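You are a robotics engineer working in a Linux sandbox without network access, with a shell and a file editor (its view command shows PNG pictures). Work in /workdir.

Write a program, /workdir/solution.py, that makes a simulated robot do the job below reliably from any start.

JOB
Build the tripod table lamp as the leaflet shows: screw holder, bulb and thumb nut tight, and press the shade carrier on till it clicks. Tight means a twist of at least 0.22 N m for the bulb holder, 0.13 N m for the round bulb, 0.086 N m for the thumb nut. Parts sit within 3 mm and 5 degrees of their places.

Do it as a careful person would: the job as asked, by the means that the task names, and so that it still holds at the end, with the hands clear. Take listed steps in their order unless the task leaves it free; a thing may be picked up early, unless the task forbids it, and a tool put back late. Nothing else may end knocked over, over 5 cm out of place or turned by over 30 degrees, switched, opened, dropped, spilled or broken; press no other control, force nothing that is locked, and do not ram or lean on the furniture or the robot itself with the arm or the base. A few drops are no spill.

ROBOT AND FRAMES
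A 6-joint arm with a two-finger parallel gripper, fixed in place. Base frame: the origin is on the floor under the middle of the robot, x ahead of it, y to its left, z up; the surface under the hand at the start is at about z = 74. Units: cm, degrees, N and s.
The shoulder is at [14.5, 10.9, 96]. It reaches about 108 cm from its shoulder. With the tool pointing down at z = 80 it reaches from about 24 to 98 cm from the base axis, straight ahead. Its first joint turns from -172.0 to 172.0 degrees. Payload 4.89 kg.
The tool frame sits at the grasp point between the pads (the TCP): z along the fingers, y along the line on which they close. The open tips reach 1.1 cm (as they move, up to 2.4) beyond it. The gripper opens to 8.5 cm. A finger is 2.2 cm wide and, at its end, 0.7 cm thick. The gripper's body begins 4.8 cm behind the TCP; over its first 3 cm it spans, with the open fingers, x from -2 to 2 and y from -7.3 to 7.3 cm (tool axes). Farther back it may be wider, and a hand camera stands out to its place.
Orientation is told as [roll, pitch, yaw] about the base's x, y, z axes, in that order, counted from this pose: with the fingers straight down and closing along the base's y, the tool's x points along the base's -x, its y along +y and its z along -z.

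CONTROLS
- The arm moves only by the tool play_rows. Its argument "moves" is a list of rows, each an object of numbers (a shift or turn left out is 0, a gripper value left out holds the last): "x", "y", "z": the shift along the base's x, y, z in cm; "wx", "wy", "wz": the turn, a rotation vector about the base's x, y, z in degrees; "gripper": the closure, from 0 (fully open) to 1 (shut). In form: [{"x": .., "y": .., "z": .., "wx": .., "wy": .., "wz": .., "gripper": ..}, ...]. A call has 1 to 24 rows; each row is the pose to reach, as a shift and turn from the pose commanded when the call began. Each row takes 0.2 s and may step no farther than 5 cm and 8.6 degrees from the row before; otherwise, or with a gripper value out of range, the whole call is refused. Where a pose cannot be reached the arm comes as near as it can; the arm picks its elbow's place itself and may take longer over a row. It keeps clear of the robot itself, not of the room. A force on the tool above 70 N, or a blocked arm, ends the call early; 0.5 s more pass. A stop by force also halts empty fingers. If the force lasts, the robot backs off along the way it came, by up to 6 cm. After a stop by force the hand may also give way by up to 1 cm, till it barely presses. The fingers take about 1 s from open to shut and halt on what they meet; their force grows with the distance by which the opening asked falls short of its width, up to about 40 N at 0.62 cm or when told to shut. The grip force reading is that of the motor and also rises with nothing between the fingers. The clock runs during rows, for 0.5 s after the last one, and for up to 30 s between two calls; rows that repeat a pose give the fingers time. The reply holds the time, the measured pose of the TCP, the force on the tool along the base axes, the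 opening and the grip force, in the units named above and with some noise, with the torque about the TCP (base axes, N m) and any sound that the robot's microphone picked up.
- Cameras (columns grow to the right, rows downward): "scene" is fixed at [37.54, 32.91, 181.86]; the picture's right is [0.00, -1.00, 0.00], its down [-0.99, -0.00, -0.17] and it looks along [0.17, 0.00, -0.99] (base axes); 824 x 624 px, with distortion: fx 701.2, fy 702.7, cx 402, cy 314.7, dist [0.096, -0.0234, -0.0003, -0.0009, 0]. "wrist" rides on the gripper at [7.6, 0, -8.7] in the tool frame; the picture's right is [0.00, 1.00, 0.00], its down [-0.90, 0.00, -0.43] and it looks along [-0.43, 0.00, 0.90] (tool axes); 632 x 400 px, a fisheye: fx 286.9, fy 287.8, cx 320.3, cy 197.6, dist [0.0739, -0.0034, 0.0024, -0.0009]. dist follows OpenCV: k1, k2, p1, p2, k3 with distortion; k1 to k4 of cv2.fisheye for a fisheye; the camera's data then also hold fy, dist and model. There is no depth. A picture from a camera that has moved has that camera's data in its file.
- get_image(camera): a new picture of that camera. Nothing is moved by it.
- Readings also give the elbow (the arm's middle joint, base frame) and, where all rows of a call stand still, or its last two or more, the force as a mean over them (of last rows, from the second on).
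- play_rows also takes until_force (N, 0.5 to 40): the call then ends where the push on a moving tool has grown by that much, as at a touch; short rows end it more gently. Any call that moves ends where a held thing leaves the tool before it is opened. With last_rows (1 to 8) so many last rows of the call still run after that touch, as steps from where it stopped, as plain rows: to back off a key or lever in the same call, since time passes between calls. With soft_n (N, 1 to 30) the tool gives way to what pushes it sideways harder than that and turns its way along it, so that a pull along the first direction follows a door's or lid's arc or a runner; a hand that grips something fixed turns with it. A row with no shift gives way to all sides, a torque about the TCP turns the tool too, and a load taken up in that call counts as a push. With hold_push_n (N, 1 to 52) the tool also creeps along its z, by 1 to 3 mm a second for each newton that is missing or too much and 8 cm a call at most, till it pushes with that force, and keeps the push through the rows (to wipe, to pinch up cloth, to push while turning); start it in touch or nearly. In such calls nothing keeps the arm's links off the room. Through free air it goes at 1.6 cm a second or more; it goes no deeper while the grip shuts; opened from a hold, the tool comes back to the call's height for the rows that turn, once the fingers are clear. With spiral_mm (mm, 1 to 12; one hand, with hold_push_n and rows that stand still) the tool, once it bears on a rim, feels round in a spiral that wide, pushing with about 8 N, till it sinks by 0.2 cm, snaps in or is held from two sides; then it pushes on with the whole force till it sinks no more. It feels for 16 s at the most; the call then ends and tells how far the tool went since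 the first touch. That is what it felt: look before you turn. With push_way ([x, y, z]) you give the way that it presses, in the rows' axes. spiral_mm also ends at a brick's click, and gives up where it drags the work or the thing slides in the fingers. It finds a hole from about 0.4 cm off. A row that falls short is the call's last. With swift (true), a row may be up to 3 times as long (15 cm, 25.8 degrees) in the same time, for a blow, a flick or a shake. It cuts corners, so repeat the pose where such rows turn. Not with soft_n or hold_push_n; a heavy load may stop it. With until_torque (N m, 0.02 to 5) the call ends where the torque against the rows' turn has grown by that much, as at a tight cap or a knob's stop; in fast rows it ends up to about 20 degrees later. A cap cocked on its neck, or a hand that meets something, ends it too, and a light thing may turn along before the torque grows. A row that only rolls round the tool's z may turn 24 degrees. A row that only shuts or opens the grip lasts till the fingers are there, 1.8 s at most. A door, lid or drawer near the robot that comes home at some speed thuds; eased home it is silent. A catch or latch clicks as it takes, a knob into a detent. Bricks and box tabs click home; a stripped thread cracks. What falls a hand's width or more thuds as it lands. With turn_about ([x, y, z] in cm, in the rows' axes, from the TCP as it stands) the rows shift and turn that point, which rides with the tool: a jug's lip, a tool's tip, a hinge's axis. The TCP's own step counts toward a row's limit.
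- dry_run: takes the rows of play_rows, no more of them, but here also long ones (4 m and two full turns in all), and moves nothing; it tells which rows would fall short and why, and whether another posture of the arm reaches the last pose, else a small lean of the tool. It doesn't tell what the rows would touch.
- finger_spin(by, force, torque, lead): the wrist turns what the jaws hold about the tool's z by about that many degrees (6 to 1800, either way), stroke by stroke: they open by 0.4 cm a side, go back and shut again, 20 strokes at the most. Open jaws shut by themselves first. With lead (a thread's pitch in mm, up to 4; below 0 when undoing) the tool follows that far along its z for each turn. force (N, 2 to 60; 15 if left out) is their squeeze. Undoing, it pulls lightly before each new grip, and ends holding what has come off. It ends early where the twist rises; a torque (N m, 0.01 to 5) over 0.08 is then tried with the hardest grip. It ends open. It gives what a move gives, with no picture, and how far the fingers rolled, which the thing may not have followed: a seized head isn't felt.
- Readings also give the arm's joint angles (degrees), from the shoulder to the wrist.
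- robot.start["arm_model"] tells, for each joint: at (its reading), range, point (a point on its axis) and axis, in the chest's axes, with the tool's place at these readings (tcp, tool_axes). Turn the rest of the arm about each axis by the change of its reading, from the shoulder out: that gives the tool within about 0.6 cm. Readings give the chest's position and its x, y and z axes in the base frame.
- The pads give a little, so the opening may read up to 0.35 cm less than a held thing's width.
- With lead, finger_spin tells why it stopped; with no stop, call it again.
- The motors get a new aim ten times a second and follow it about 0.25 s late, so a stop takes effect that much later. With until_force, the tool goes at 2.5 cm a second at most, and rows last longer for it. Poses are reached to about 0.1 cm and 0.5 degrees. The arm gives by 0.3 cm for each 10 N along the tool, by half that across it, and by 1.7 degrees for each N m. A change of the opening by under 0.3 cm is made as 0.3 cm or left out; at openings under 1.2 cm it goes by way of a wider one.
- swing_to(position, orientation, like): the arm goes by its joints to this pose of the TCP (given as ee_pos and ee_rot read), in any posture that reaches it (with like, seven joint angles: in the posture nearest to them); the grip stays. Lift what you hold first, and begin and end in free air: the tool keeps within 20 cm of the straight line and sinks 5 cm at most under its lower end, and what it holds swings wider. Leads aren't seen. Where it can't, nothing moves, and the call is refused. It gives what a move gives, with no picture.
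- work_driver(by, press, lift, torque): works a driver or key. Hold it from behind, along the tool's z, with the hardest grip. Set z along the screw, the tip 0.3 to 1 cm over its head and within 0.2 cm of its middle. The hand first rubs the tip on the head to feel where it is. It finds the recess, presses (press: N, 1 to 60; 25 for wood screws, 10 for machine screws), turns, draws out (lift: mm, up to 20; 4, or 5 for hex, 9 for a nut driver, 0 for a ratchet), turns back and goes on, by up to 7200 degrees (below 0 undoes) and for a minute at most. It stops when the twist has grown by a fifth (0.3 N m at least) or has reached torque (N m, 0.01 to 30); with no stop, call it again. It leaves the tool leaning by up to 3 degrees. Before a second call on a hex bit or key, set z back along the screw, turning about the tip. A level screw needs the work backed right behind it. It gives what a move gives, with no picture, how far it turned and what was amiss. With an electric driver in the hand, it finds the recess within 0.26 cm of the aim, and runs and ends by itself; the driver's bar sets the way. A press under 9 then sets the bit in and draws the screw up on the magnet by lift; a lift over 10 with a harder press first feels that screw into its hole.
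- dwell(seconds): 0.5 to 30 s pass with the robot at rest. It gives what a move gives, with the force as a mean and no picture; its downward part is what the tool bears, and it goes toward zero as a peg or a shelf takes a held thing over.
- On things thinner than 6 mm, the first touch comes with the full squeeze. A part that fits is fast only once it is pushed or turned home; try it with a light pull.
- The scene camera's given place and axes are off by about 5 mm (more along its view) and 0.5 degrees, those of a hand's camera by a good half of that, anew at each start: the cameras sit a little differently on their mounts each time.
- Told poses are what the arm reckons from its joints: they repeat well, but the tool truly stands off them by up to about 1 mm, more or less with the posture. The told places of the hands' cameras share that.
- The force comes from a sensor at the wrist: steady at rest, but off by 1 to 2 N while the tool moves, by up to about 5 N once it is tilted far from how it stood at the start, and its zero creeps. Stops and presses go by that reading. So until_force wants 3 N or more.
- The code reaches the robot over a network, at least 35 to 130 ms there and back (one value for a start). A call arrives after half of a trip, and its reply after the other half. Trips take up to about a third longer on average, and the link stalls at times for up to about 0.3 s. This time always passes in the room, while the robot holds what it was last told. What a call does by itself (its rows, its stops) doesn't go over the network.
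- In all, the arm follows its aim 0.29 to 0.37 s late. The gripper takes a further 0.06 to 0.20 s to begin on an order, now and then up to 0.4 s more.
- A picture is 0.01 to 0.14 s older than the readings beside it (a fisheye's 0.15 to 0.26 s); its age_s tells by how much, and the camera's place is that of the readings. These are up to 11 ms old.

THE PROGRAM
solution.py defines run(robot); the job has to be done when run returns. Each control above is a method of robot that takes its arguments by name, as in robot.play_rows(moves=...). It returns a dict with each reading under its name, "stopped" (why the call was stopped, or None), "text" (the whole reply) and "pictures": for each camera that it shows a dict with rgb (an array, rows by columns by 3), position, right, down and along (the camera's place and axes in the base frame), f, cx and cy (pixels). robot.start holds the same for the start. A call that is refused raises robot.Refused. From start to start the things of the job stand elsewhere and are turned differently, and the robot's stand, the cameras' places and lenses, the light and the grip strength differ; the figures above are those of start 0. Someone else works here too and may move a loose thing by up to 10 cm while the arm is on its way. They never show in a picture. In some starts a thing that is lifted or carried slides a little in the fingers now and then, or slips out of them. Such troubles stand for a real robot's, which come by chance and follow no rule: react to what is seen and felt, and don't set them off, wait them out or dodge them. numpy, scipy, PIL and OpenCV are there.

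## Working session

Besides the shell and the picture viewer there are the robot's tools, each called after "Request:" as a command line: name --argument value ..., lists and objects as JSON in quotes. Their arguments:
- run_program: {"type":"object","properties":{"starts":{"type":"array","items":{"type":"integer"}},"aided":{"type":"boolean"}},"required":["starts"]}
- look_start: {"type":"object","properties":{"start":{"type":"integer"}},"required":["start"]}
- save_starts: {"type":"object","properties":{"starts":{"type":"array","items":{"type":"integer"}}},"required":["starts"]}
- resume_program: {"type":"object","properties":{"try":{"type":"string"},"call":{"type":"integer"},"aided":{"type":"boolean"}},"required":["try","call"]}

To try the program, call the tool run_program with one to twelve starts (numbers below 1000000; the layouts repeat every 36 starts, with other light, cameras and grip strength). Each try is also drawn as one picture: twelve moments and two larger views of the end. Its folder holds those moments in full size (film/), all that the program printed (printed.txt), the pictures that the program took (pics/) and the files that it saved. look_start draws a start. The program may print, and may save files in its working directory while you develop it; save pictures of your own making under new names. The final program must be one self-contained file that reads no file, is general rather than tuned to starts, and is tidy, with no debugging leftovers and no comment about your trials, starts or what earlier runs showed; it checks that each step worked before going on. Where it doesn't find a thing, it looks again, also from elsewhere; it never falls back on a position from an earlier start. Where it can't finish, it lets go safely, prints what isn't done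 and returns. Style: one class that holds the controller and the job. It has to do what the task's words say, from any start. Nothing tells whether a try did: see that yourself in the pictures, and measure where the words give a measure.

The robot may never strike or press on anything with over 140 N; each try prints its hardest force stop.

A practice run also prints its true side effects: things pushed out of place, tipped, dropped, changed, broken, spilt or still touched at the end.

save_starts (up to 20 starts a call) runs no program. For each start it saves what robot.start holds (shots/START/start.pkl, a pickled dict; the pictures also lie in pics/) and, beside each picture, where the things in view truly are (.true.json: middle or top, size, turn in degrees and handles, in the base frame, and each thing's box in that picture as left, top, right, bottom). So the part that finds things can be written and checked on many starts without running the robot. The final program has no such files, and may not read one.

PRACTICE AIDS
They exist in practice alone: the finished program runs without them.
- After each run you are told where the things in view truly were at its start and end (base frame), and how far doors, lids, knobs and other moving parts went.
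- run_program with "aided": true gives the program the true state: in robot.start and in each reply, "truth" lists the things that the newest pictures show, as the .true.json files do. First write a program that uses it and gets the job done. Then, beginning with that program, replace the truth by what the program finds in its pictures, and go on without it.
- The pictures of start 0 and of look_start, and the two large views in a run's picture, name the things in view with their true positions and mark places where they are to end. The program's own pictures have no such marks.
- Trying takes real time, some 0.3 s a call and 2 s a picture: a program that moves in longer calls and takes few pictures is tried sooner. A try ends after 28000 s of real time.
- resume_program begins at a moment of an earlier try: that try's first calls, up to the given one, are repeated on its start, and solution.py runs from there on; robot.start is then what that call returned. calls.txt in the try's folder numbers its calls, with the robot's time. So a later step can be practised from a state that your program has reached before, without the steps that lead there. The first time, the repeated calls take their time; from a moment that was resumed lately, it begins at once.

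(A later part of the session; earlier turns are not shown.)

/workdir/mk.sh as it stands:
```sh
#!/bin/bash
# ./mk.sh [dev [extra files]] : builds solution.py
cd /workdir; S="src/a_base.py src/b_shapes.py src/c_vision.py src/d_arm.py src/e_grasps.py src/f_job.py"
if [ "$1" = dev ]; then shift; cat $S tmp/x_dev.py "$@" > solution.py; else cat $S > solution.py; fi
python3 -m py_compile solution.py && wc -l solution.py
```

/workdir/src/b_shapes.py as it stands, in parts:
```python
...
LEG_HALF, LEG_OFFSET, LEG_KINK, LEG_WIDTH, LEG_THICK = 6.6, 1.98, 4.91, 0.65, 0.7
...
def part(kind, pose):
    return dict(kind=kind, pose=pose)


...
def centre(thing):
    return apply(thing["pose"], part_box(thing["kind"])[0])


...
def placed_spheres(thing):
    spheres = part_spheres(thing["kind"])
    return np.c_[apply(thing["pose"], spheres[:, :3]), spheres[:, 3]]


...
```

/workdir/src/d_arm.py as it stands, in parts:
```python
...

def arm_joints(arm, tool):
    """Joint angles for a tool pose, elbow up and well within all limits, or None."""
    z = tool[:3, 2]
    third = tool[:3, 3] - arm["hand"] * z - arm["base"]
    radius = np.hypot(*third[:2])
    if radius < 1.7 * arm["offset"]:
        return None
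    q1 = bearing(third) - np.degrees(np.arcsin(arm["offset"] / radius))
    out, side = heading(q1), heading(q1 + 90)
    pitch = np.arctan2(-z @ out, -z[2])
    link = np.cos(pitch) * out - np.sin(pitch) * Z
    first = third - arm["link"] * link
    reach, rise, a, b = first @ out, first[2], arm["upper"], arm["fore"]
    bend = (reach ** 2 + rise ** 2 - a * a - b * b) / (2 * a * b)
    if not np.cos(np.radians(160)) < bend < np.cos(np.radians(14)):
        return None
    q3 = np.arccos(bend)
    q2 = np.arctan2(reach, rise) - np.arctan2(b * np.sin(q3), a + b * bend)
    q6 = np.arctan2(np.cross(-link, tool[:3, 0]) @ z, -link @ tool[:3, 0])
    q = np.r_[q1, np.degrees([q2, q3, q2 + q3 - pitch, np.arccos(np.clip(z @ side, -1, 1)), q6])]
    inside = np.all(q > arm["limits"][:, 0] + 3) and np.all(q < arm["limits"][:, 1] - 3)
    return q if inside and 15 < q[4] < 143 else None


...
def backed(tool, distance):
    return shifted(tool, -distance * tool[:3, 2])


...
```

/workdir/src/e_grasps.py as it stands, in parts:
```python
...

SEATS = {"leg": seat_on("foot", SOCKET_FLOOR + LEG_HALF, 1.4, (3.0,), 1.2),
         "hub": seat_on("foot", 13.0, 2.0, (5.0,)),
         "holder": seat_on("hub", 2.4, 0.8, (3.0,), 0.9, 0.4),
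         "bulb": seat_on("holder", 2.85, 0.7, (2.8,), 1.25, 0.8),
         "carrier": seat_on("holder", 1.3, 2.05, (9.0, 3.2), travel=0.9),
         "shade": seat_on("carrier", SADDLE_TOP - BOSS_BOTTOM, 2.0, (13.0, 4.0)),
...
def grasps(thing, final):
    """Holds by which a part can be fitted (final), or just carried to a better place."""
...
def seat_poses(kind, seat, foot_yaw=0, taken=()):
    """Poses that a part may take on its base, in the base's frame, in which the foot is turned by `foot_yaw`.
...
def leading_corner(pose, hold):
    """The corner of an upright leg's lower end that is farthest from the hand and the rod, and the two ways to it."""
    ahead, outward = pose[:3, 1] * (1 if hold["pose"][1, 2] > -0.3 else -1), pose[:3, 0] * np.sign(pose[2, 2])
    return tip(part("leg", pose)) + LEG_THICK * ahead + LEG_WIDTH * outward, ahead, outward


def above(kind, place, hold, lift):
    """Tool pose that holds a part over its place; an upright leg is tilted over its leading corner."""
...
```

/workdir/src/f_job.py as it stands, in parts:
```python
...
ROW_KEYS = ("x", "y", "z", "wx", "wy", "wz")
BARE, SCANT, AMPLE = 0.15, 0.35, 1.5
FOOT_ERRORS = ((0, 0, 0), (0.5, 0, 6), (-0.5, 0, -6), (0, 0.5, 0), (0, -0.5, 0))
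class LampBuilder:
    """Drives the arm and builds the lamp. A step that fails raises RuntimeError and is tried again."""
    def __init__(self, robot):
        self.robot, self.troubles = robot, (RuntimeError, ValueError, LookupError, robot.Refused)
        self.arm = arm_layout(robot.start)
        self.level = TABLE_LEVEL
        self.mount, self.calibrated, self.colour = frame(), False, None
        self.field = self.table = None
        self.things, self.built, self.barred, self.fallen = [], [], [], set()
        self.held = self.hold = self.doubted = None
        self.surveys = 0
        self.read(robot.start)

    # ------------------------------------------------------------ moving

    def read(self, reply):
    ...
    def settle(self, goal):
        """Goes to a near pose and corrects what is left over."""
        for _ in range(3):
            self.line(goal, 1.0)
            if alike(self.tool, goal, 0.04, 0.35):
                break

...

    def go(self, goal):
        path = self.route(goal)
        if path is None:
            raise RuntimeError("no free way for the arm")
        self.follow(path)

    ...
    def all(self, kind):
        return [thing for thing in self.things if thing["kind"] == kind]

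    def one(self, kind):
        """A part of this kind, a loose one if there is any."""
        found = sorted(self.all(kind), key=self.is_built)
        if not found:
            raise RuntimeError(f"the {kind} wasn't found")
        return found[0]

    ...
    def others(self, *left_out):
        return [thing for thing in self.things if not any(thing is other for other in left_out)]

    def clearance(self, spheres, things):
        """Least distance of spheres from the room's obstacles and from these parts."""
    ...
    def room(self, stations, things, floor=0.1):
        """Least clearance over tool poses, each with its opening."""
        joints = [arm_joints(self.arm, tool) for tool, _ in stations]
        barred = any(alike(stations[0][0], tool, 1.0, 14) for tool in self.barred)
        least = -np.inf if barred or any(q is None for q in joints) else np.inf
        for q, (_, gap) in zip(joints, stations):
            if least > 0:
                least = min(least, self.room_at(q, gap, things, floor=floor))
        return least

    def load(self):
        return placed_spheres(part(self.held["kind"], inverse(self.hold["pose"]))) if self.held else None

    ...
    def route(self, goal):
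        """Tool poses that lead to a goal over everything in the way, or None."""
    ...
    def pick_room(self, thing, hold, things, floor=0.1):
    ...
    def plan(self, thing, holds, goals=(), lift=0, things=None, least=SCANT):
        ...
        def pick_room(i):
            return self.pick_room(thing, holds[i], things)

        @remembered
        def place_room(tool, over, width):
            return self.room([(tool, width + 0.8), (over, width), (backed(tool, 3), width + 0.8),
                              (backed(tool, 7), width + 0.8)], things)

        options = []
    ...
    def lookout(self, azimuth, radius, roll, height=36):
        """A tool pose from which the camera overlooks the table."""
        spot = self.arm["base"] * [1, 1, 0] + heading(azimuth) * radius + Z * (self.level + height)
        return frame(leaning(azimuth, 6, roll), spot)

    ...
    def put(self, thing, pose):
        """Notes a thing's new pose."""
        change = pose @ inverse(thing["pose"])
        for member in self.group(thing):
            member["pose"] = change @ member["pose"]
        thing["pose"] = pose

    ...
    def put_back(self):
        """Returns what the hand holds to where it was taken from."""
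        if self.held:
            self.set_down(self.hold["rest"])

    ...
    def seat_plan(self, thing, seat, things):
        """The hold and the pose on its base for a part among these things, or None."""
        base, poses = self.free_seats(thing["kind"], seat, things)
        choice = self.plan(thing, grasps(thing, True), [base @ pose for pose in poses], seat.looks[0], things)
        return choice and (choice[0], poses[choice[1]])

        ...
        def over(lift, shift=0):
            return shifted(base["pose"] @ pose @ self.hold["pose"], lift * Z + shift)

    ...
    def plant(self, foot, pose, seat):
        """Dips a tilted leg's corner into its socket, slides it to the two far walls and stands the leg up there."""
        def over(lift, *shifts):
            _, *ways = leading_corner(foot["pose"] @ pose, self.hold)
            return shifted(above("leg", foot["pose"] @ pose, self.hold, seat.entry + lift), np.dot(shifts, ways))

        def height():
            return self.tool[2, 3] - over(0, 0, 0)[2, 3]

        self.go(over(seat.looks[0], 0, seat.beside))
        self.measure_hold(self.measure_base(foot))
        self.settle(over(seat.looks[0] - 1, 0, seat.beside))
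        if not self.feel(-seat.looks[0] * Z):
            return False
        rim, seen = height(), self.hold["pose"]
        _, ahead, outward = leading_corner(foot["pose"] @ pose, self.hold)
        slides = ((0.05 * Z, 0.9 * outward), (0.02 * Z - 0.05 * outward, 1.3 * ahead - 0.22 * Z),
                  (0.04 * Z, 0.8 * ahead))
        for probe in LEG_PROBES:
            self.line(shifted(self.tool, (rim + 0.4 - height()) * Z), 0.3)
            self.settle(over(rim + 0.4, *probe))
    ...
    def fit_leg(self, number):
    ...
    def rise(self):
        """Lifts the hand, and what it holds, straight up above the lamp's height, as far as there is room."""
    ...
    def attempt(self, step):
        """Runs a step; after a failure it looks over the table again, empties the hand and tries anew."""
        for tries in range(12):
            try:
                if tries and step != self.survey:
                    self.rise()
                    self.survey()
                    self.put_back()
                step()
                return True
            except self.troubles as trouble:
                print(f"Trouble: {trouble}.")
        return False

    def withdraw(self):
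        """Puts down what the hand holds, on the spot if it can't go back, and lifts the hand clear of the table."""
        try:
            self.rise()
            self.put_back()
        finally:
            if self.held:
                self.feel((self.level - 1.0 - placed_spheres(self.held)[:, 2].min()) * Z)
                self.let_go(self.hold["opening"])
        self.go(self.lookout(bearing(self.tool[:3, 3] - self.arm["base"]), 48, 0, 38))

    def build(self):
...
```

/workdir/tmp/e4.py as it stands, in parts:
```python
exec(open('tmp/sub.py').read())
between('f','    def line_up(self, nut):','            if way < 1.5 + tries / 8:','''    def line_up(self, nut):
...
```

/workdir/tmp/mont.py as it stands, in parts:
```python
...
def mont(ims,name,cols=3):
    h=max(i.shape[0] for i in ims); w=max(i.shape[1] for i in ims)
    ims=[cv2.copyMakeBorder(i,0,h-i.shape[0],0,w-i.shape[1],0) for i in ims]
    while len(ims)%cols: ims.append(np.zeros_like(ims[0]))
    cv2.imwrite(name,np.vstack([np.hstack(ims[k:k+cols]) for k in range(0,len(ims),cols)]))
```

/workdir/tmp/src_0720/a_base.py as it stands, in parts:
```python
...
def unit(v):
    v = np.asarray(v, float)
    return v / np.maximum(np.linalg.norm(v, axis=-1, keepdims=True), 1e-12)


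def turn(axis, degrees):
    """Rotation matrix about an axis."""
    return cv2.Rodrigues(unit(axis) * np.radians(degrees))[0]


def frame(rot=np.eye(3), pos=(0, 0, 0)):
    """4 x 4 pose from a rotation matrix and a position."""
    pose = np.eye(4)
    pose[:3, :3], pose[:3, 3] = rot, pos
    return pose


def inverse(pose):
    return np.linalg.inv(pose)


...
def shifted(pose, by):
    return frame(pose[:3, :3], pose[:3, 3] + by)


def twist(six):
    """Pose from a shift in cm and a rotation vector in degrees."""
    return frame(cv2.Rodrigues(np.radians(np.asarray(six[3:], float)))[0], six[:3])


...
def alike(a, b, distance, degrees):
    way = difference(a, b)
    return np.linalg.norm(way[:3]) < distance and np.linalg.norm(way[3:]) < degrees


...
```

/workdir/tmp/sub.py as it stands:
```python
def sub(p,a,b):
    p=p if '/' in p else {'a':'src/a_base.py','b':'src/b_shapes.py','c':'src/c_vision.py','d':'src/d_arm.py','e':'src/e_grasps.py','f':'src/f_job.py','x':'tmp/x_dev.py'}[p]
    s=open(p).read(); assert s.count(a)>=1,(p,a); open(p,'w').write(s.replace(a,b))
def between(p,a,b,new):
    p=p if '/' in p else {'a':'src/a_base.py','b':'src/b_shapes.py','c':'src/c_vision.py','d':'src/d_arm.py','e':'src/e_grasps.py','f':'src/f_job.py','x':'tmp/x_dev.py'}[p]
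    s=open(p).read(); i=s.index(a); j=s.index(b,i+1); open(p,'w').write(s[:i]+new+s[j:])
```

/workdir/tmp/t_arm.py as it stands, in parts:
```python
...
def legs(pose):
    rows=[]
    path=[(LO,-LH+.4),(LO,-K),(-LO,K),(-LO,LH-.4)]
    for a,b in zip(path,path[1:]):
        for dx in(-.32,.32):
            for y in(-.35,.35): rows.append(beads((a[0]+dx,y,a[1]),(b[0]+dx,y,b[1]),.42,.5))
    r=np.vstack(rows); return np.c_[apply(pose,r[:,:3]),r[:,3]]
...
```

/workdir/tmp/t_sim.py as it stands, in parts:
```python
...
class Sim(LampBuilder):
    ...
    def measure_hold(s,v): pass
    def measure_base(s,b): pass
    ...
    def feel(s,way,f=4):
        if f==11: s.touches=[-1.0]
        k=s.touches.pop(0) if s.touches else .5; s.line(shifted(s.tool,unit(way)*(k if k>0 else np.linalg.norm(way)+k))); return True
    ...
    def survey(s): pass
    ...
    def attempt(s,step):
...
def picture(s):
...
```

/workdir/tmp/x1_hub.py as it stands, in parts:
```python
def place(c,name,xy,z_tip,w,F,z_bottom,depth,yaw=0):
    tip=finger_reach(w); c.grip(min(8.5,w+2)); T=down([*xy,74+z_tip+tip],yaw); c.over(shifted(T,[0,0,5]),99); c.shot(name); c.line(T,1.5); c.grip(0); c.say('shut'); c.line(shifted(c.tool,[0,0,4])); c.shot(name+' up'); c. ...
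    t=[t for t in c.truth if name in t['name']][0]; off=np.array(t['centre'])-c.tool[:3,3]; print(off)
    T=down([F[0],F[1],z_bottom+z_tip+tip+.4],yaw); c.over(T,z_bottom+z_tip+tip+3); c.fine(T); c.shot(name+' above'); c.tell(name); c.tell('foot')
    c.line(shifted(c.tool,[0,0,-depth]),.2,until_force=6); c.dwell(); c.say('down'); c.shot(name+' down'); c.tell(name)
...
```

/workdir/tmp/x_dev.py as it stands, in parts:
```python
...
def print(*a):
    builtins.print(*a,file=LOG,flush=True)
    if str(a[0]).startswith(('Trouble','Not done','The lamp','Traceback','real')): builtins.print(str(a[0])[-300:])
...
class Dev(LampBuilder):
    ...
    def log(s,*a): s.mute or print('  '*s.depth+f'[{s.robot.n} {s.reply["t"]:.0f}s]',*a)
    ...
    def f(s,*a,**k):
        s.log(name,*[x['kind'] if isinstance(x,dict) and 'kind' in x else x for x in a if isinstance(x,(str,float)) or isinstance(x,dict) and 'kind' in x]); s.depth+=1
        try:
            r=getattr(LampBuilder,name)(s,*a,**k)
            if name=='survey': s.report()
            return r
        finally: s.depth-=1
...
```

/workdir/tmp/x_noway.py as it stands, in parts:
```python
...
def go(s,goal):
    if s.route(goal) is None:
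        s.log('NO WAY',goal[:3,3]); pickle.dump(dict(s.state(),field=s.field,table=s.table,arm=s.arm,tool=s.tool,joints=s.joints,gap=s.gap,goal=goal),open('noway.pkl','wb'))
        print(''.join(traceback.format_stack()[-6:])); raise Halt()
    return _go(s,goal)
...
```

```bash
cd /workdir && cat tmp/t_sim.py | cut -c1-220 | head -70; cat runs/081_start168/pics/198_wrist.json | tr -d ' \n' | cut -c1-700; echo; sed -n '186,212p' runs/081_start168/calls.txt | tr '\n' ';'
```

```text
# offline kinematic mock: runs the planner through the whole job
exec(open('tmp/lib.py').read())
for f in ('e_grasps','f_job'): exec(compile(open(f'src/{f}.py').read(),f'src/{f}.py','exec'))
import traceback
np.set_printoptions(precision=1,suppress=True,linewidth=170)
V=os.environ.get('V')
class Sim(LampBuilder):
    def __init__(s,i):
        S=pickle.load(open(f'tmp/st/{i}.pkl','rb')); s.S=S
        class R: Refused=ValueError; start=None
        s.robot=R
        s.arm=S['arm']; s.level=74.; s.things=S['things']; s.built=[]; s.held=s.hold=None; s.field=distance_field(S['heights']); s.table=S['table']
        s.tool=S['tool']; s.joints=S['joints']; s.gap=8.5; s.ev=[]; s.rows=0; s.least=(9,''); s.stage=''; s.doubted=None; s.reply={'wrist_force':[0,0,0],'heard':'snap'}; s.barred=[]; s.fallen=set()
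    def follow(s,poses,**o):
        for p in poses:
            q=arm_joints(s.arm,p)
            if q is None: raise RuntimeError(f'MOCK unreachable {p[:3,3]} from q {s.joints}')
            if abs(q-s.joints).max()>45: raise RuntimeError(f'MOCK joint jump {s.joints} {q}')
            if robot_spheres(s.arm,q,s.gap)[1]<0: s.ev.append('!self')
            s.joints=q; s.tool=p; s.rows+=1
            if s.held: s.put(s.held,s.tool@inverse(s.hold['pose']))
        return True
    def set_gap(s,g):
        s.gap=max(g,s.want) if g<s.gap else g
    want=0
    def pick(s,t,hold,lift=4.0):
        if V: print('  pick',t['kind'],centre(t),'tilt %.0f'%angle((t['pose']@hold['pose'])[:3,2],-Z),'room %.2f'%s.pick_room(t,hold,s.others(t)),arm_joints(s.arm,t['pose']@hold['pose']))
        s.want=hold['width']; s.gap=hold['opening']; super().pick(t,hold,lift); s.want=0
    def grip(s,k,w): s.gap=w
    def pause(s): pass
    def look(s): return None
    def tour(s,poses):
        for pose in poses:
            path=s.route(pose) if s.room_at(arm_joints(s.arm,pose),s.gap,s.others(s.held),s.load())>AMPLE else None
            if path: s.follow(path)
            else: s.ev.append('noview')
        return []
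    def refit(s,*a,**k): return True
    def measure_hold(s,v): pass
    def measure_base(s,b): pass
    def find_turn(s,*a): return True
    def measure_tip(s,v,r): pass
    def feel(s,way,f=4):
        if f==11: s.touches=[-1.0]
        k=s.touches.pop(0) if s.touches else .5; s.line(shifted(s.tool,unit(way)*(k if k>0 else np.linalg.norm(way)+k))); return True
    touches=[]
    def insert(s,t,seat): s.touches=[2,.65,.3,.45,.01,1.15] if t['kind']=='leg' else [-1.2,-.7] if seat.beside else [-.7]; return super().insert(t,seat)
    def survey(s): pass
    def set_down(s,g): s.touches=[-.4]; super().set_down(g)
    def screw(s,t):
        t['pose']=shifted(t['pose'],-SEATS[t['kind']].travel*Z); s.let_go(ROUND_GRIPS[t['kind']][0]+1.5)
    def relay(s,t,sh=()):
        a=centre(t); r=super().relay(t,sh); s.ev.append('relay %s %.0f t%.0f'%(t['kind'],np.linalg.norm(centre(t)-a),angle(t['pose'][:3,2],Z))+'X'*(not r)); return r
    def carry_foot(s,hold,pose,lift):
        d=difference(s.one('foot')['pose'],pose); r=super().carry_foot(hold,pose,lift)
        if 1: s.ev.append('foot %.0f/%.0f%s'%(np.linalg.norm(d[:3]),d[5],'^'*(lift>2)))
        return r
    def attempt(s,step):
        t0=time.time()
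        try: step(); return True
        except RuntimeError as e:
            s.ev.append(f'** {e}')
            if V: traceback.print_exc()
            return False
        finally:
            if time.time()-t0>12: s.ev.append('(%.0fs)'%(time.time()-t0))
def picture(s):
    h=s.S['heights']; k=6
    im=np.where(np.isinf(h),40,np.where(h>0,200-5*np.minimum(h,28),np.where(s.table,245,215))).astype(np.uint8); im=cv2.cvtColor(cv2.resize(im[::-1,::-1].copy(),None,fx=k,fy=k,interpolation=cv2.INTER_NEAREST),cv2.COLOR_G
    px=lambda p:(int((AREA[1][1]-.5-p[1])*k),int((AREA[1][0]-.5-p[0])*k))

186 411.4 s play_rows;187 413.5 s play_rows;188 414.7 s dwell;189 414.8 s get_image;190 418.2 s play_rows;191 420.2 s play_rows;192 421.4 s dwell;193 421.5 s get_image;194 429.6 s play_rows;195 435.2 s play_rows;196 437.9 s play_rows;197 439.1 s dwell;198 439.2 s get_image;199 440.6 s play_rows;200 443.2 s play_rows;201 444.3 s play_rows;202 445.4 s play_rows;203 446.6 s play_rows;204 448.4 s play_rows;205 450.4 s play_rows;206 454.7 s play_rows;207 460.4 s play_rows;208 463.4 s play_rows;209 464.5 s dwell;210 464.6 s get_image;211 466.9 s play_rows;212 468.0 s dwell;cat: runs/081_start168/pics/198_wrist.json: No such file or directory
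```

```bash
cd /workdir && cat > tmp/t_168.py <<'EOF'
exec(open('tmp/t_sim.py').read().split("if __name__")[0])
rng=np.random.default_rng(0)
for n in range(14):
    s=Sim(24); foot=s.one('foot'); legs=sorted(s.all('leg'),key=lambda l:centre(l)[0])
    foot['pose']=frame(turn(Z,-181+rng.normal()*1.5),[47.4+rng.normal()*.15,74.6+rng.normal()*.15,74])
    P=seat_poses('leg',SEATS['leg'])[::2]
    for leg,want in zip(legs,([44.1,74.7],[49.1,71.6])):
        leg['pose']=min((foot['pose']@p for p in P),key=lambda p:np.linalg.norm(p[:2,3]-want)); s.built.append(leg)
    leg=legs[2]; leg['pose']=shifted(leg['pose'],np.r_[np.array([60.1,55.8])-centre(leg)[:2],0])
    c=s.seat_plan(leg,SEATS['leg'],s.things)
    if not c: print(n,'no plan'); continue
    hold,pose=c; place=foot['pose']@pose; _,*ways=leading_corner(place,hold)
    def q(t):
        j=arm_joints(s.arm,t); return j if j is None else j.round()
    print(n,'cost',hold['cost'],'seat',q(place@hold['pose']),'lift3',q(above('leg',place,hold,3)),'goal',q(shifted(above('leg',place,hold,4.4),1.2*ways[1])),end=' ')
    print(s.attempt(lambda:s.fit_leg(3)),s.ev)
EOF
python3 tmp/t_168.py
```

```text
0 cost 0.3 seat [  37.   72.   40.   93.   29. -136.] lift3 [  41.   78.   15.   78.   46. -121.] goal None False ['** no free way for the arm']
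1 cost 0.3 seat [  37.   72.   40.   94.   29. -136.] lift3 [  41.   77.   16.   78.   46. -121.] goal None False ['** no free way for the arm']
2 no plan
3 cost 0.3 seat [  37.   70.   44.   99.   29. -132.] lift3 [  41.   74.   22.   83.   46. -118.] goal None False ['** no free way for the arm']
4 cost 0.3 seat [  36.   69.   47.  104.   28. -130.] lift3 [  41.   72.   27.   87.   46. -116.] goal [  41.   76.   17.   81.   46. -116.] True []
5 cost 0.3 seat [  37.   71.   43.   97.   29. -134.] lift3 [  41.   75.   21.   81.   46. -119.] goal None False ['** no free way for the arm']
6 no plan
7 no plan
8 no plan
9 cost 0.3 seat [  37.   71.   43.   98.   29. -133.] lift3 [  41.   75.   21.   82.   46. -119.] goal None False ['** no free way for the arm']
10 cost 0.3 seat [  37.   71.   43.   98.   29. -133.] lift3 [  41.   75.   21.   82.   46. -119.] goal None False ['** no free way for the arm']
11 no plan
12 cost 0.3 seat [  37.   71.   42.   97.   29. -134.] lift3 [  41.   76.   19.   81.   46. -119.] goal None False ['** no free way for the arm']
13 no plan
```

```bash
cd /workdir && cat > tmp/e5.py <<'EOF'
exec(open('tmp/sub.py').read())
sub('e','SOCKET_FLOOR + LEG_HALF, 1.4, (3.0,), 1.2)','SOCKET_FLOOR + LEG_HALF, 1.4, (4.4,), 1.2)')
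sub('f','''        self.go(over(seat.looks[0], 0, seat.beside))
        self.measure_hold(self.measure_base(foot))
        self.settle(over(seat.looks[0] - 1, 0, seat.beside))
        if not self.feel(-seat.looks[0] * Z):''','''        high = seat.looks[0] - seat.entry
        self.go(over(high, 0, seat.beside))
        self.measure_hold(self.measure_base(foot))
        self.settle(over(high - 1, 0, seat.beside))
        if not self.feel(-high * Z):''')
sub('f','''        def place_room(tool, over, width):
''','''        def place_room(tool, over, width):
            if arm_joints(self.arm, shifted(over, SPARE_REACH * unit(over[:3, 3] - self.arm["base"]))) is None:
                return -np.inf
''')
sub('f','BARE, SCANT, AMPLE = 0.15, 0.35, 1.5','BARE, SCANT, AMPLE, SPARE_REACH = 0.15, 0.35, 1.5, 1.8')
sub('f','''        self.things, self.built, self.barred, self.fallen = [], [], [], set()
        self.held = self.hold = self.doubted = None
''','''        self.things, self.built, self.fallen = [], [], set()
        self.barred, self.shunned = [], []
        self.held = self.hold = self.doubted = None
''')
sub('f','''        self.surveys = 0
        self.read(robot.start)
''','''        self.surveys = 0
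        self.read(robot.start)
        self.goal = self.tool
''')
sub('f','''    def go(self, goal):
        path = self.route(goal)
''','''    def go(self, goal):
        self.goal, path = goal, self.route(goal)
''')
sub('f','''"""Least clearance over tool poses, each with its opening."""''','''"""Least clearance over tool poses, each with its opening; none at poses that have given trouble."""''')
sub('f','''        least = -np.inf if barred or any(q is None''','''        barred |= any(alike(tool, goal, 1.8, 8) for tool, _ in stations for goal in self.shunned)
        least = -np.inf if barred or any(q is None''')
between('f','        """Runs a step; after a failure it looks','\n    def withdraw','''        """Runs a step; after a failure it looks over the table again, empties the hand and tries anew.
        Where the same trouble comes twice, the next few tries go another way."""
        before = None
        for tries in range(12):
            if tries % 6 == 0:
                self.shunned = []
            try:
                if tries and step != self.survey:
                    self.rise()
                    self.survey()
                    self.put_back()
                step()
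                return True
            except self.troubles as trouble:
                print(f"Trouble: {trouble}.")
                self.shunned += [self.goal] * (str(trouble) == before)
                before = str(trouble)
        return False
''')
sub('tmp/t_sim.py','s.barred=[];','s.barred=[]; s.shunned=[]; s.goal=s.tool;')
EOF
python3 tmp/e5.py && ./mk.sh && python3 tmp/t_168.py | cut -c1-200 | head -8; nproc; cat tmp/chaos.sh; ls tmp/t_chaos.py && cat tmp/t_chaos.py | cut -c1-240; sed -n '/^if __name__/,$p' tmp/t_sim.py | cut -c1-240
```

```text
2313 solution.py
0 no plan
1 no plan
2 no plan
3 no plan
4 no plan
5 no plan
6 no plan
7 no plan
2
#!/bin/bash
cd /workdir; export OMP_NUM_THREADS=1 OPENBLAS_NUM_THREADS=1
echo "$@" | tr ' ' '\n' | xargs -P2 -I{} sh -c "timeout ${T:-200} python3 tmp/t_chaos.py {} 2>&1 | tail -1 | grep . || echo {} timeout"
tmp/t_chaos.py
# mock: the whole job with one part dropped or moved at a random pick
exec(open('tmp/t_sim.py').read().split("if __name__")[0])
import io,contextlib
class Chaos(Sim):
    def __init__(s,seed,kind=None,how=None):
        super().__init__(seed%36); s.rng=rng=np.random.default_rng(seed)
        s.how=how or rng.choice(['drop','move']); s.kind=kind or rng.choice(['leg','leg','leg','hub','holder','bulb','carrier','carrier','shade','shade','nut','nut']+['foot']*(s.how=='move'))
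        s.count=rng.integers(3) if s.kind=='leg' else rng.integers(2) if s.kind=='bulb' and s.how=='drop' else 0
        if s.kind=='foot': s.count=0
    def free(s,u,t):
        c=centre(u); ix=(c[:2]-AREA[0]).astype(int)
        return s.clearance(placed_spheres(u),s.others(*s.group(t)))>-.15 and ndimage.distance_transform_edt(s.table)[tuple(ix)]>1.5
    def pick(s,t,hold,lift=4.0):
        hit=t['kind']==s.kind and s.count==0
        if t['kind']==s.kind: s.count-=1
        if not hit: return super().pick(t,hold,lift)
        rng=s.rng; c=centre(t); kind=t['kind']
        for _ in range(2000):
            if s.how=='move' and not(kind=='bulb' and not lies(t)):
                u=part(kind,frame(turn(Z,rng.uniform(-30,30)),c+heading(rng.uniform(0,360))*rng.uniform(3,10))@shifted(t['pose'],-c))
            else:
                R=RESTS[kind]*2*(kind!='shade')+UPSETS.get(kind,[]); f=rng.uniform()**2*(s.how=='drop')
                spot=np.r_[((1-f)*c+f*centre(s.one('foot')))[:2]+rng.normal(0,6,2),74]; u=resting(kind,R[rng.integers(len(R))][0],rng.uniform(0,360),spot)
            if s.free(u,t): break
        s.put(t,u['pose']); s.ev.append('<<%s %s t%.0f gap %.1f r %.0f>>'%(s.how,kind,angle(t['pose'][:3,2],Z),s.clearance(placed_spheres(u),s.others(*s.group(t))),np.linalg.norm((centre(t)-s.arm['base'])[:2])))
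        raise RuntimeError('chaos')
    def attempt(s,step):
        for k in range(4):
            if k:
                try: s.rise(); s.gap=8.5; s.go(s.lookout(60,50,0,40)); s.put_back()
                except RuntimeError as e: s.ev.append(f'** {e}')
            if Sim.attempt(s,step): return True
            if s.ev[-1]=='** chaos': s.ev.pop()
            elif k and s.ev[-1] in s.ev[:-1]: break
        return False
if __name__=='__main__':
  for a in sys.argv[1:]:
    a=a.split(','); s=Chaos(int(a[0]),*a[1:]); t0=time.time(); ims=[picture(s)]
    if V: s.build()
    else:
        with contextlib.redirect_stdout(io.StringIO()) as o: s.build()
    print(','.join(a),'OK' if len(s.built)==9 else f'FAIL {len(s.built)}','%.0fs'%(time.time()-t0),'; '.join(s.ev),flush=True)
    if os.environ.get('P'): mont(ims+[picture(s)],'tmp/m.png',2)
if __name__=='__main__':
  ims=[]
  for i in map(int,sys.argv[1:]):
    s=Sim(i); t0=time.time(); ims.append(picture(s))
    import io,contextlib
    if V: s.build()
    else:
        with contextlib.redirect_stdout(io.StringIO()) as o: s.build()
    print(i,'OK' if len(s.built)==9 else f'FAIL {len(s.built)}','%.0fs'%(time.time()-t0),s.rows,'rows','; '.join(s.ev),flush=True); ims.append(picture(s))
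  if os.environ.get('P'): mont(ims,'tmp/m.png',min(4,len(ims)))
```

```bash
cd /workdir && cat > tmp/t_fuzz.py <<'EOF'
# mock: the whole job from a jittered layout, with noise in holds and placings
exec(open('tmp/t_chaos.py').read().split("\nif __name__=='__main__':\n  for a in")[0])
class Fuzz(Chaos):
    def __init__(s,seed):
        super().__init__(seed); rng=s.rng
        if rng.uniform()<.5: s.count=-9
        for t in s.things:
            if t['kind']=='stand': continue
            c=centre(t); big=t['kind']!='leg'
            for _ in range(30):
                u=part(t['kind'],frame(turn(Z,rng.uniform(-180,180) if big else rng.normal(0,5)),c+np.r_[rng.normal(0,2 if t['kind']=='foot' else 1,2),0])@shifted(t['pose'],-c))
                if s.clearance(placed_spheres(u),s.others(t))>min(.8,s.clearance(placed_spheres(t),s.others(t))): t['pose']=u['pose']; break
    def pick(s,t,hold,lift=4.0):
        super().pick(t,hold,lift)
        if t['kind']!='foot': s.hold['pose']=s.hold['pose']@twist(s.rng.normal(0,1,6)*[.08,.02,.08,.3,1.0,.3]); t['pose']=s.tool@inverse(s.hold['pose'])
    def carry_foot(s,hold,pose,lift):
        super().carry_foot(hold,pose,lift); f=s.one('foot'); s.put(f,f['pose']@twist(s.rng.normal(0,1,6)*[.15,.15,0,0,0,2]))
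    def survey(s):
        if s.surveys:
            s.go(s.lookout(60,50,0,40))
            if not s.held: s.gap=8.5
        s.surveys+=1
    surveys=0; troubles=(RuntimeError,); attempt=LampBuilder.attempt
if __name__=='__main__':
  for a in sys.argv[1:]:
    s=Fuzz(int(a)); t0=time.time(); ims=[picture(s)]
    def print(x,*r,p=__builtins__.print):
        if V: p(x,*r); str(x).startswith('Trouble') and traceback.print_exc()
        if str(x).startswith('Trouble') and 'chaos' not in x: s.ev.append('** '+x[9:70])
    s.build()
    __builtins__.print(a,'OK' if len(s.built)==9 else f'FAIL {len(s.built)}','%.0fs'%(time.time()-t0),'; '.join(s.ev),flush=True)
    if os.environ.get('P'): mont(ims+[picture(s)],'tmp/m.png',2)
EOF
sed 's/t_chaos/t_fuzz/' tmp/chaos.sh > tmp/fuzz.sh; chmod +x tmp/fuzz.sh; T=150 timeout 570 tmp/fuzz.sh $(seq 1000 1071) > tmp/fuzz1.txt; wc -l tmp/fuzz1.txt; grep "\*\*\|FAIL\|timeout\|Error\|!self" tmp/fuzz1.txt | cut -c1-330
```

```text
66 tmp/fuzz1.txt
1023 FAIL 1 5s ** MOCK unreachable [49.4 23.6 81.8] from q [   3.    33.4   98.; ** MOCK unreachable [49.5 23.4 81.9] from q [   2.3   32.9   99.; ** MOCK unreachable [49.6 23.4 81.9] from q [   2.1   33.3   98.; ** MOCK unreachable [49.6 23.4 81.9] from q [   2.1   32.9   99.; ** MOCK unreachable [49.4 23.6 81.9] from q [   3. 
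1032 timeout
1043 OK 22s foot 2/0; ** MOCK unreachable [23.5 53.6 82.6] from q [ 77.5  36.  106.9 1; foot 0/-80; foot 10/0
1053 OK 17s foot 0/20; foot 0/-60; relay shade 38 t0; foot 25/0^; ** MOCK unreachable [37.7 43.6 94. ] from q [  14.4   31.1  102.
```

```bash
cd /workdir && for n in 1023 1043 1053; do echo == $n; V=1 timeout 100 python3 tmp/t_fuzz.py $n 2>&1 | grep -B9 -A1 "^RuntimeError: MOCK" | grep "File\|MOCK" | grep -v "raise " | head -5 | cut -c1-170; done; V=1 timeout 100 python3 tmp/t_fuzz.py 1032 2>&1 | tail -12 | cut -c1-200
```

```text
== 1023
  File "src/f_job.py", line 734, in stand_up
  File "src/f_job.py", line 60, in line
  File "<string>", line 17, in follow
RuntimeError: MOCK unreachable [49.4 23.6 81.8] from q [   3.    33.4   98.1   88.5   70.3 -169.3]
  File "src/f_job.py", line 734, in stand_up
== 1043
  File "src/f_job.py", line 734, in stand_up
  File "src/f_job.py", line 60, in line
  File "<string>", line 17, in follow
RuntimeError: MOCK unreachable [23.5 53.6 82.6] from q [ 77.5  36.  106.9 133.4 141.8  76. ]
== 1053
  File "src/f_job.py", line 499, in let_go
  File "src/f_job.py", line 60, in line
  File "<string>", line 17, in follow
RuntimeError: MOCK unreachable [37.7 43.6 94. ] from q [  14.4   31.1  102.4   52.1   26.3 -171.9]
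```

```bash
cd /workdir && cat > tmp/e6.py <<'EOF'
exec(open('tmp/sub.py').read())
sub('d','''def arm_joints(arm, tool):
    """Joint angles for a tool pose, elbow up and well within all limits, or None."""''','''def arm_joints(arm, tool, spare=0):
    """Joint angles for a tool pose, elbow up and well within all limits, with `spare` degrees more, or None."""''')
sub('d','bend < np.cos(np.radians(14)):','bend < np.cos(np.radians(14 + 3 * spare)):')
sub('d','''np.all(q > arm["limits"][:, 0] + 3) and np.all(q < arm["limits"][:, 1] - 3)
    return q if inside and 15 < q[4] < 143 else None''','''np.all(q > arm["limits"][:, 0] + 3 + spare) and np.all(q < arm["limits"][:, 1] - 3 - spare)
    return q if inside and 15 + spare < q[4] < 143 - spare else None''')
sub('f','''            if arm_joints(self.arm, shifted(over, SPARE_REACH * unit(over[:3, 3] - self.arm["base"]))) is None:
''','''            if any(arm_joints(self.arm, pose, spare=4) is None for pose in (tool, over)):
''')
sub('f','BARE, SCANT, AMPLE, SPARE_REACH = 0.15, 0.35, 1.5, 1.8','BARE, SCANT, AMPLE = 0.15, 0.35, 1.5')
EOF
python3 tmp/e6.py && ./mk.sh && python3 tmp/t_168.py | cut -c1-200 | grep -v "no plan"; export OMP_NUM_THREADS=1 OPENBLAS_NUM_THREADS=1; (V=1 P=1 timeout 200 python3 -u tmp/t_fuzz.py 1032 > tmp/f1032.txt 2>&1 &) ; for n in 1023 1043 1053; do python3 tmp/t_fuzz.py $n | cut -c1-200; done; sleep 100; grep -v "^  File\|^    \|Traceback" tmp/f1032.txt | cut -c1-200 | head -30
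```

```text
2313 solution.py
1023 OK 31s foot 0/-40; foot 6/0; <<drop holder t180 gap 3.0 r 63>>; relay holder 9 t102; relay holder 1 t0; relay bulb 0 t73; foot 8/0
1043 OK 24s foot 0/40; foot 5/0; foot 10/0
1053 OK 16s foot 0/-40; foot 0/-120; relay shade 38 t0; foot 25/0^
  pick leg [72.4 55.  74.7] tilt 40 room 1.82 [ 23.7  58.1  78.4 168.4  64.6 145.5]
Trouble: there is no good place for the lamp.
RuntimeError: there is no good place for the lamp
```

```bash
cd /workdir && pkill -f t_fuzz; cat > tmp/t_1032.py <<'EOF'
exec(open('tmp/t_fuzz.py').read().split("\nif __name__=='__main__':\n  for a in sys.argv[1:]:\n    s=Fuzz")[0])
s=Fuzz(1032); s.fit_leg(1); print(s.ev)
foot=s.one('foot'); print(foot['pose'][:3,3],np.linalg.norm((foot['pose'][:3,3]-s.arm['base'])[:2]))
loose=s.others(foot,*s.built)
for h in grasps(foot,True)[::2]:
    t=foot['pose']@h['pose']; print(arm_joints(s.arm,t),arm_joints(s.arm,backed(t,6)) is not None,'%.2f'%s.pick_room(foot,h,loose))
cv2.imwrite('tmp/m.png',picture(s)[...,::-1])
EOF
python3 tmp/t_1032.py
```

```text
[]
[50.1 79.1 74. ] 90.57769558001598
None False -inf
None False -inf
None False -inf
None False -inf
None False -inf
None False -inf
None False -inf
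None False -inf
None False -inf
```

```bash
cd /workdir && cat > tmp/t_moved.py <<'EOF'
exec(open('tmp/t_sim.py').read().split("if __name__")[0])
import glob
R=[]
for i in range(36):
    s=Sim(i); f=s.one('foot'); R.append((round(np.linalg.norm((f['pose'][:3,3]-s.arm['base'])[:2]),1),i))
print(sorted(R)[-10:])
for d in sorted(glob.glob('runs/0[5678]*_start*')):
    try: L=open(d+'/log.txt').read()
    except Exception: continue
    if "the foot isn't where it was" not in L: continue
    S=pickle.load(open(d+'/shots.pkl','rb')); P=[]
    for p in S[:60]:
        for u in p['truth']:
            if u['name']=='lamp foot' and (not P or np.linalg.norm(np.array(u['centre'][:2])-P[-1])>1): P.append(np.array(u['centre'][:2]))
    print(d[5:],[(p.tolist(),round(np.linalg.norm(p-[6,0]))) for p in P[:2]])
EOF
python3 tmp/t_moved.py
```

```text
[(np.float64(76.3), 7), (np.float64(78.4), 34), (np.float64(79.1), 9), (np.float64(79.5), 23), (np.float64(79.9), 12), (np.float64(80.8), 1), (np.float64(82.3), 33), (np.float64(82.5), 14), (np.float64(83.8), 11), (np.float64(87.7), 24)]
053_start29 [([30.5, 69.2], 73), ([32.8, 78.7], 83)]
057_start72 [([66.3, 32.3], 68), ([66.7, 41.9], 74)]
059_start81 [([37.0, 72.8], 79), ([47.0, 73.5], 84)]
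071_start126 [([33.8, 69.2], 75), ([38.8, 70.6], 78)]
072_start131 [([46.5, 68.4], 79), ([40.2, 76.1], 83)]
080_start153 [([37.0, 72.8], 79), ([29.2, 72.2], 76)]
082_start168 [([49.1, 76.5], 88), ([43.9, 76.7], 86)]
```

```bash
cd /workdir && ls tmp/*.sh && nproc
```

```text
tmp/chaos.sh
tmp/dr.sh
tmp/fuzz.sh
tmp/lg.sh
tmp/simall.sh
2
```

```bash
cd /workdir && ./mk.sh && wc -l solution.py && cp solution.py tmp/final_0925.py && cat tmp/simall.sh
```

```text
2313 solution.py
2313 solution.py
#!/bin/bash
cd /workdir; export OMP_NUM_THREADS=1 OPENBLAS_NUM_THREADS=1
echo ${@:-$(seq 0 35)} | tr ' ' '\n' | xargs -P2 -I{} sh -c "timeout ${T:-40} python3 tmp/t_sim.py {} 2>&1 | tail -1 | grep . || echo {} timeout" | sort -n
```

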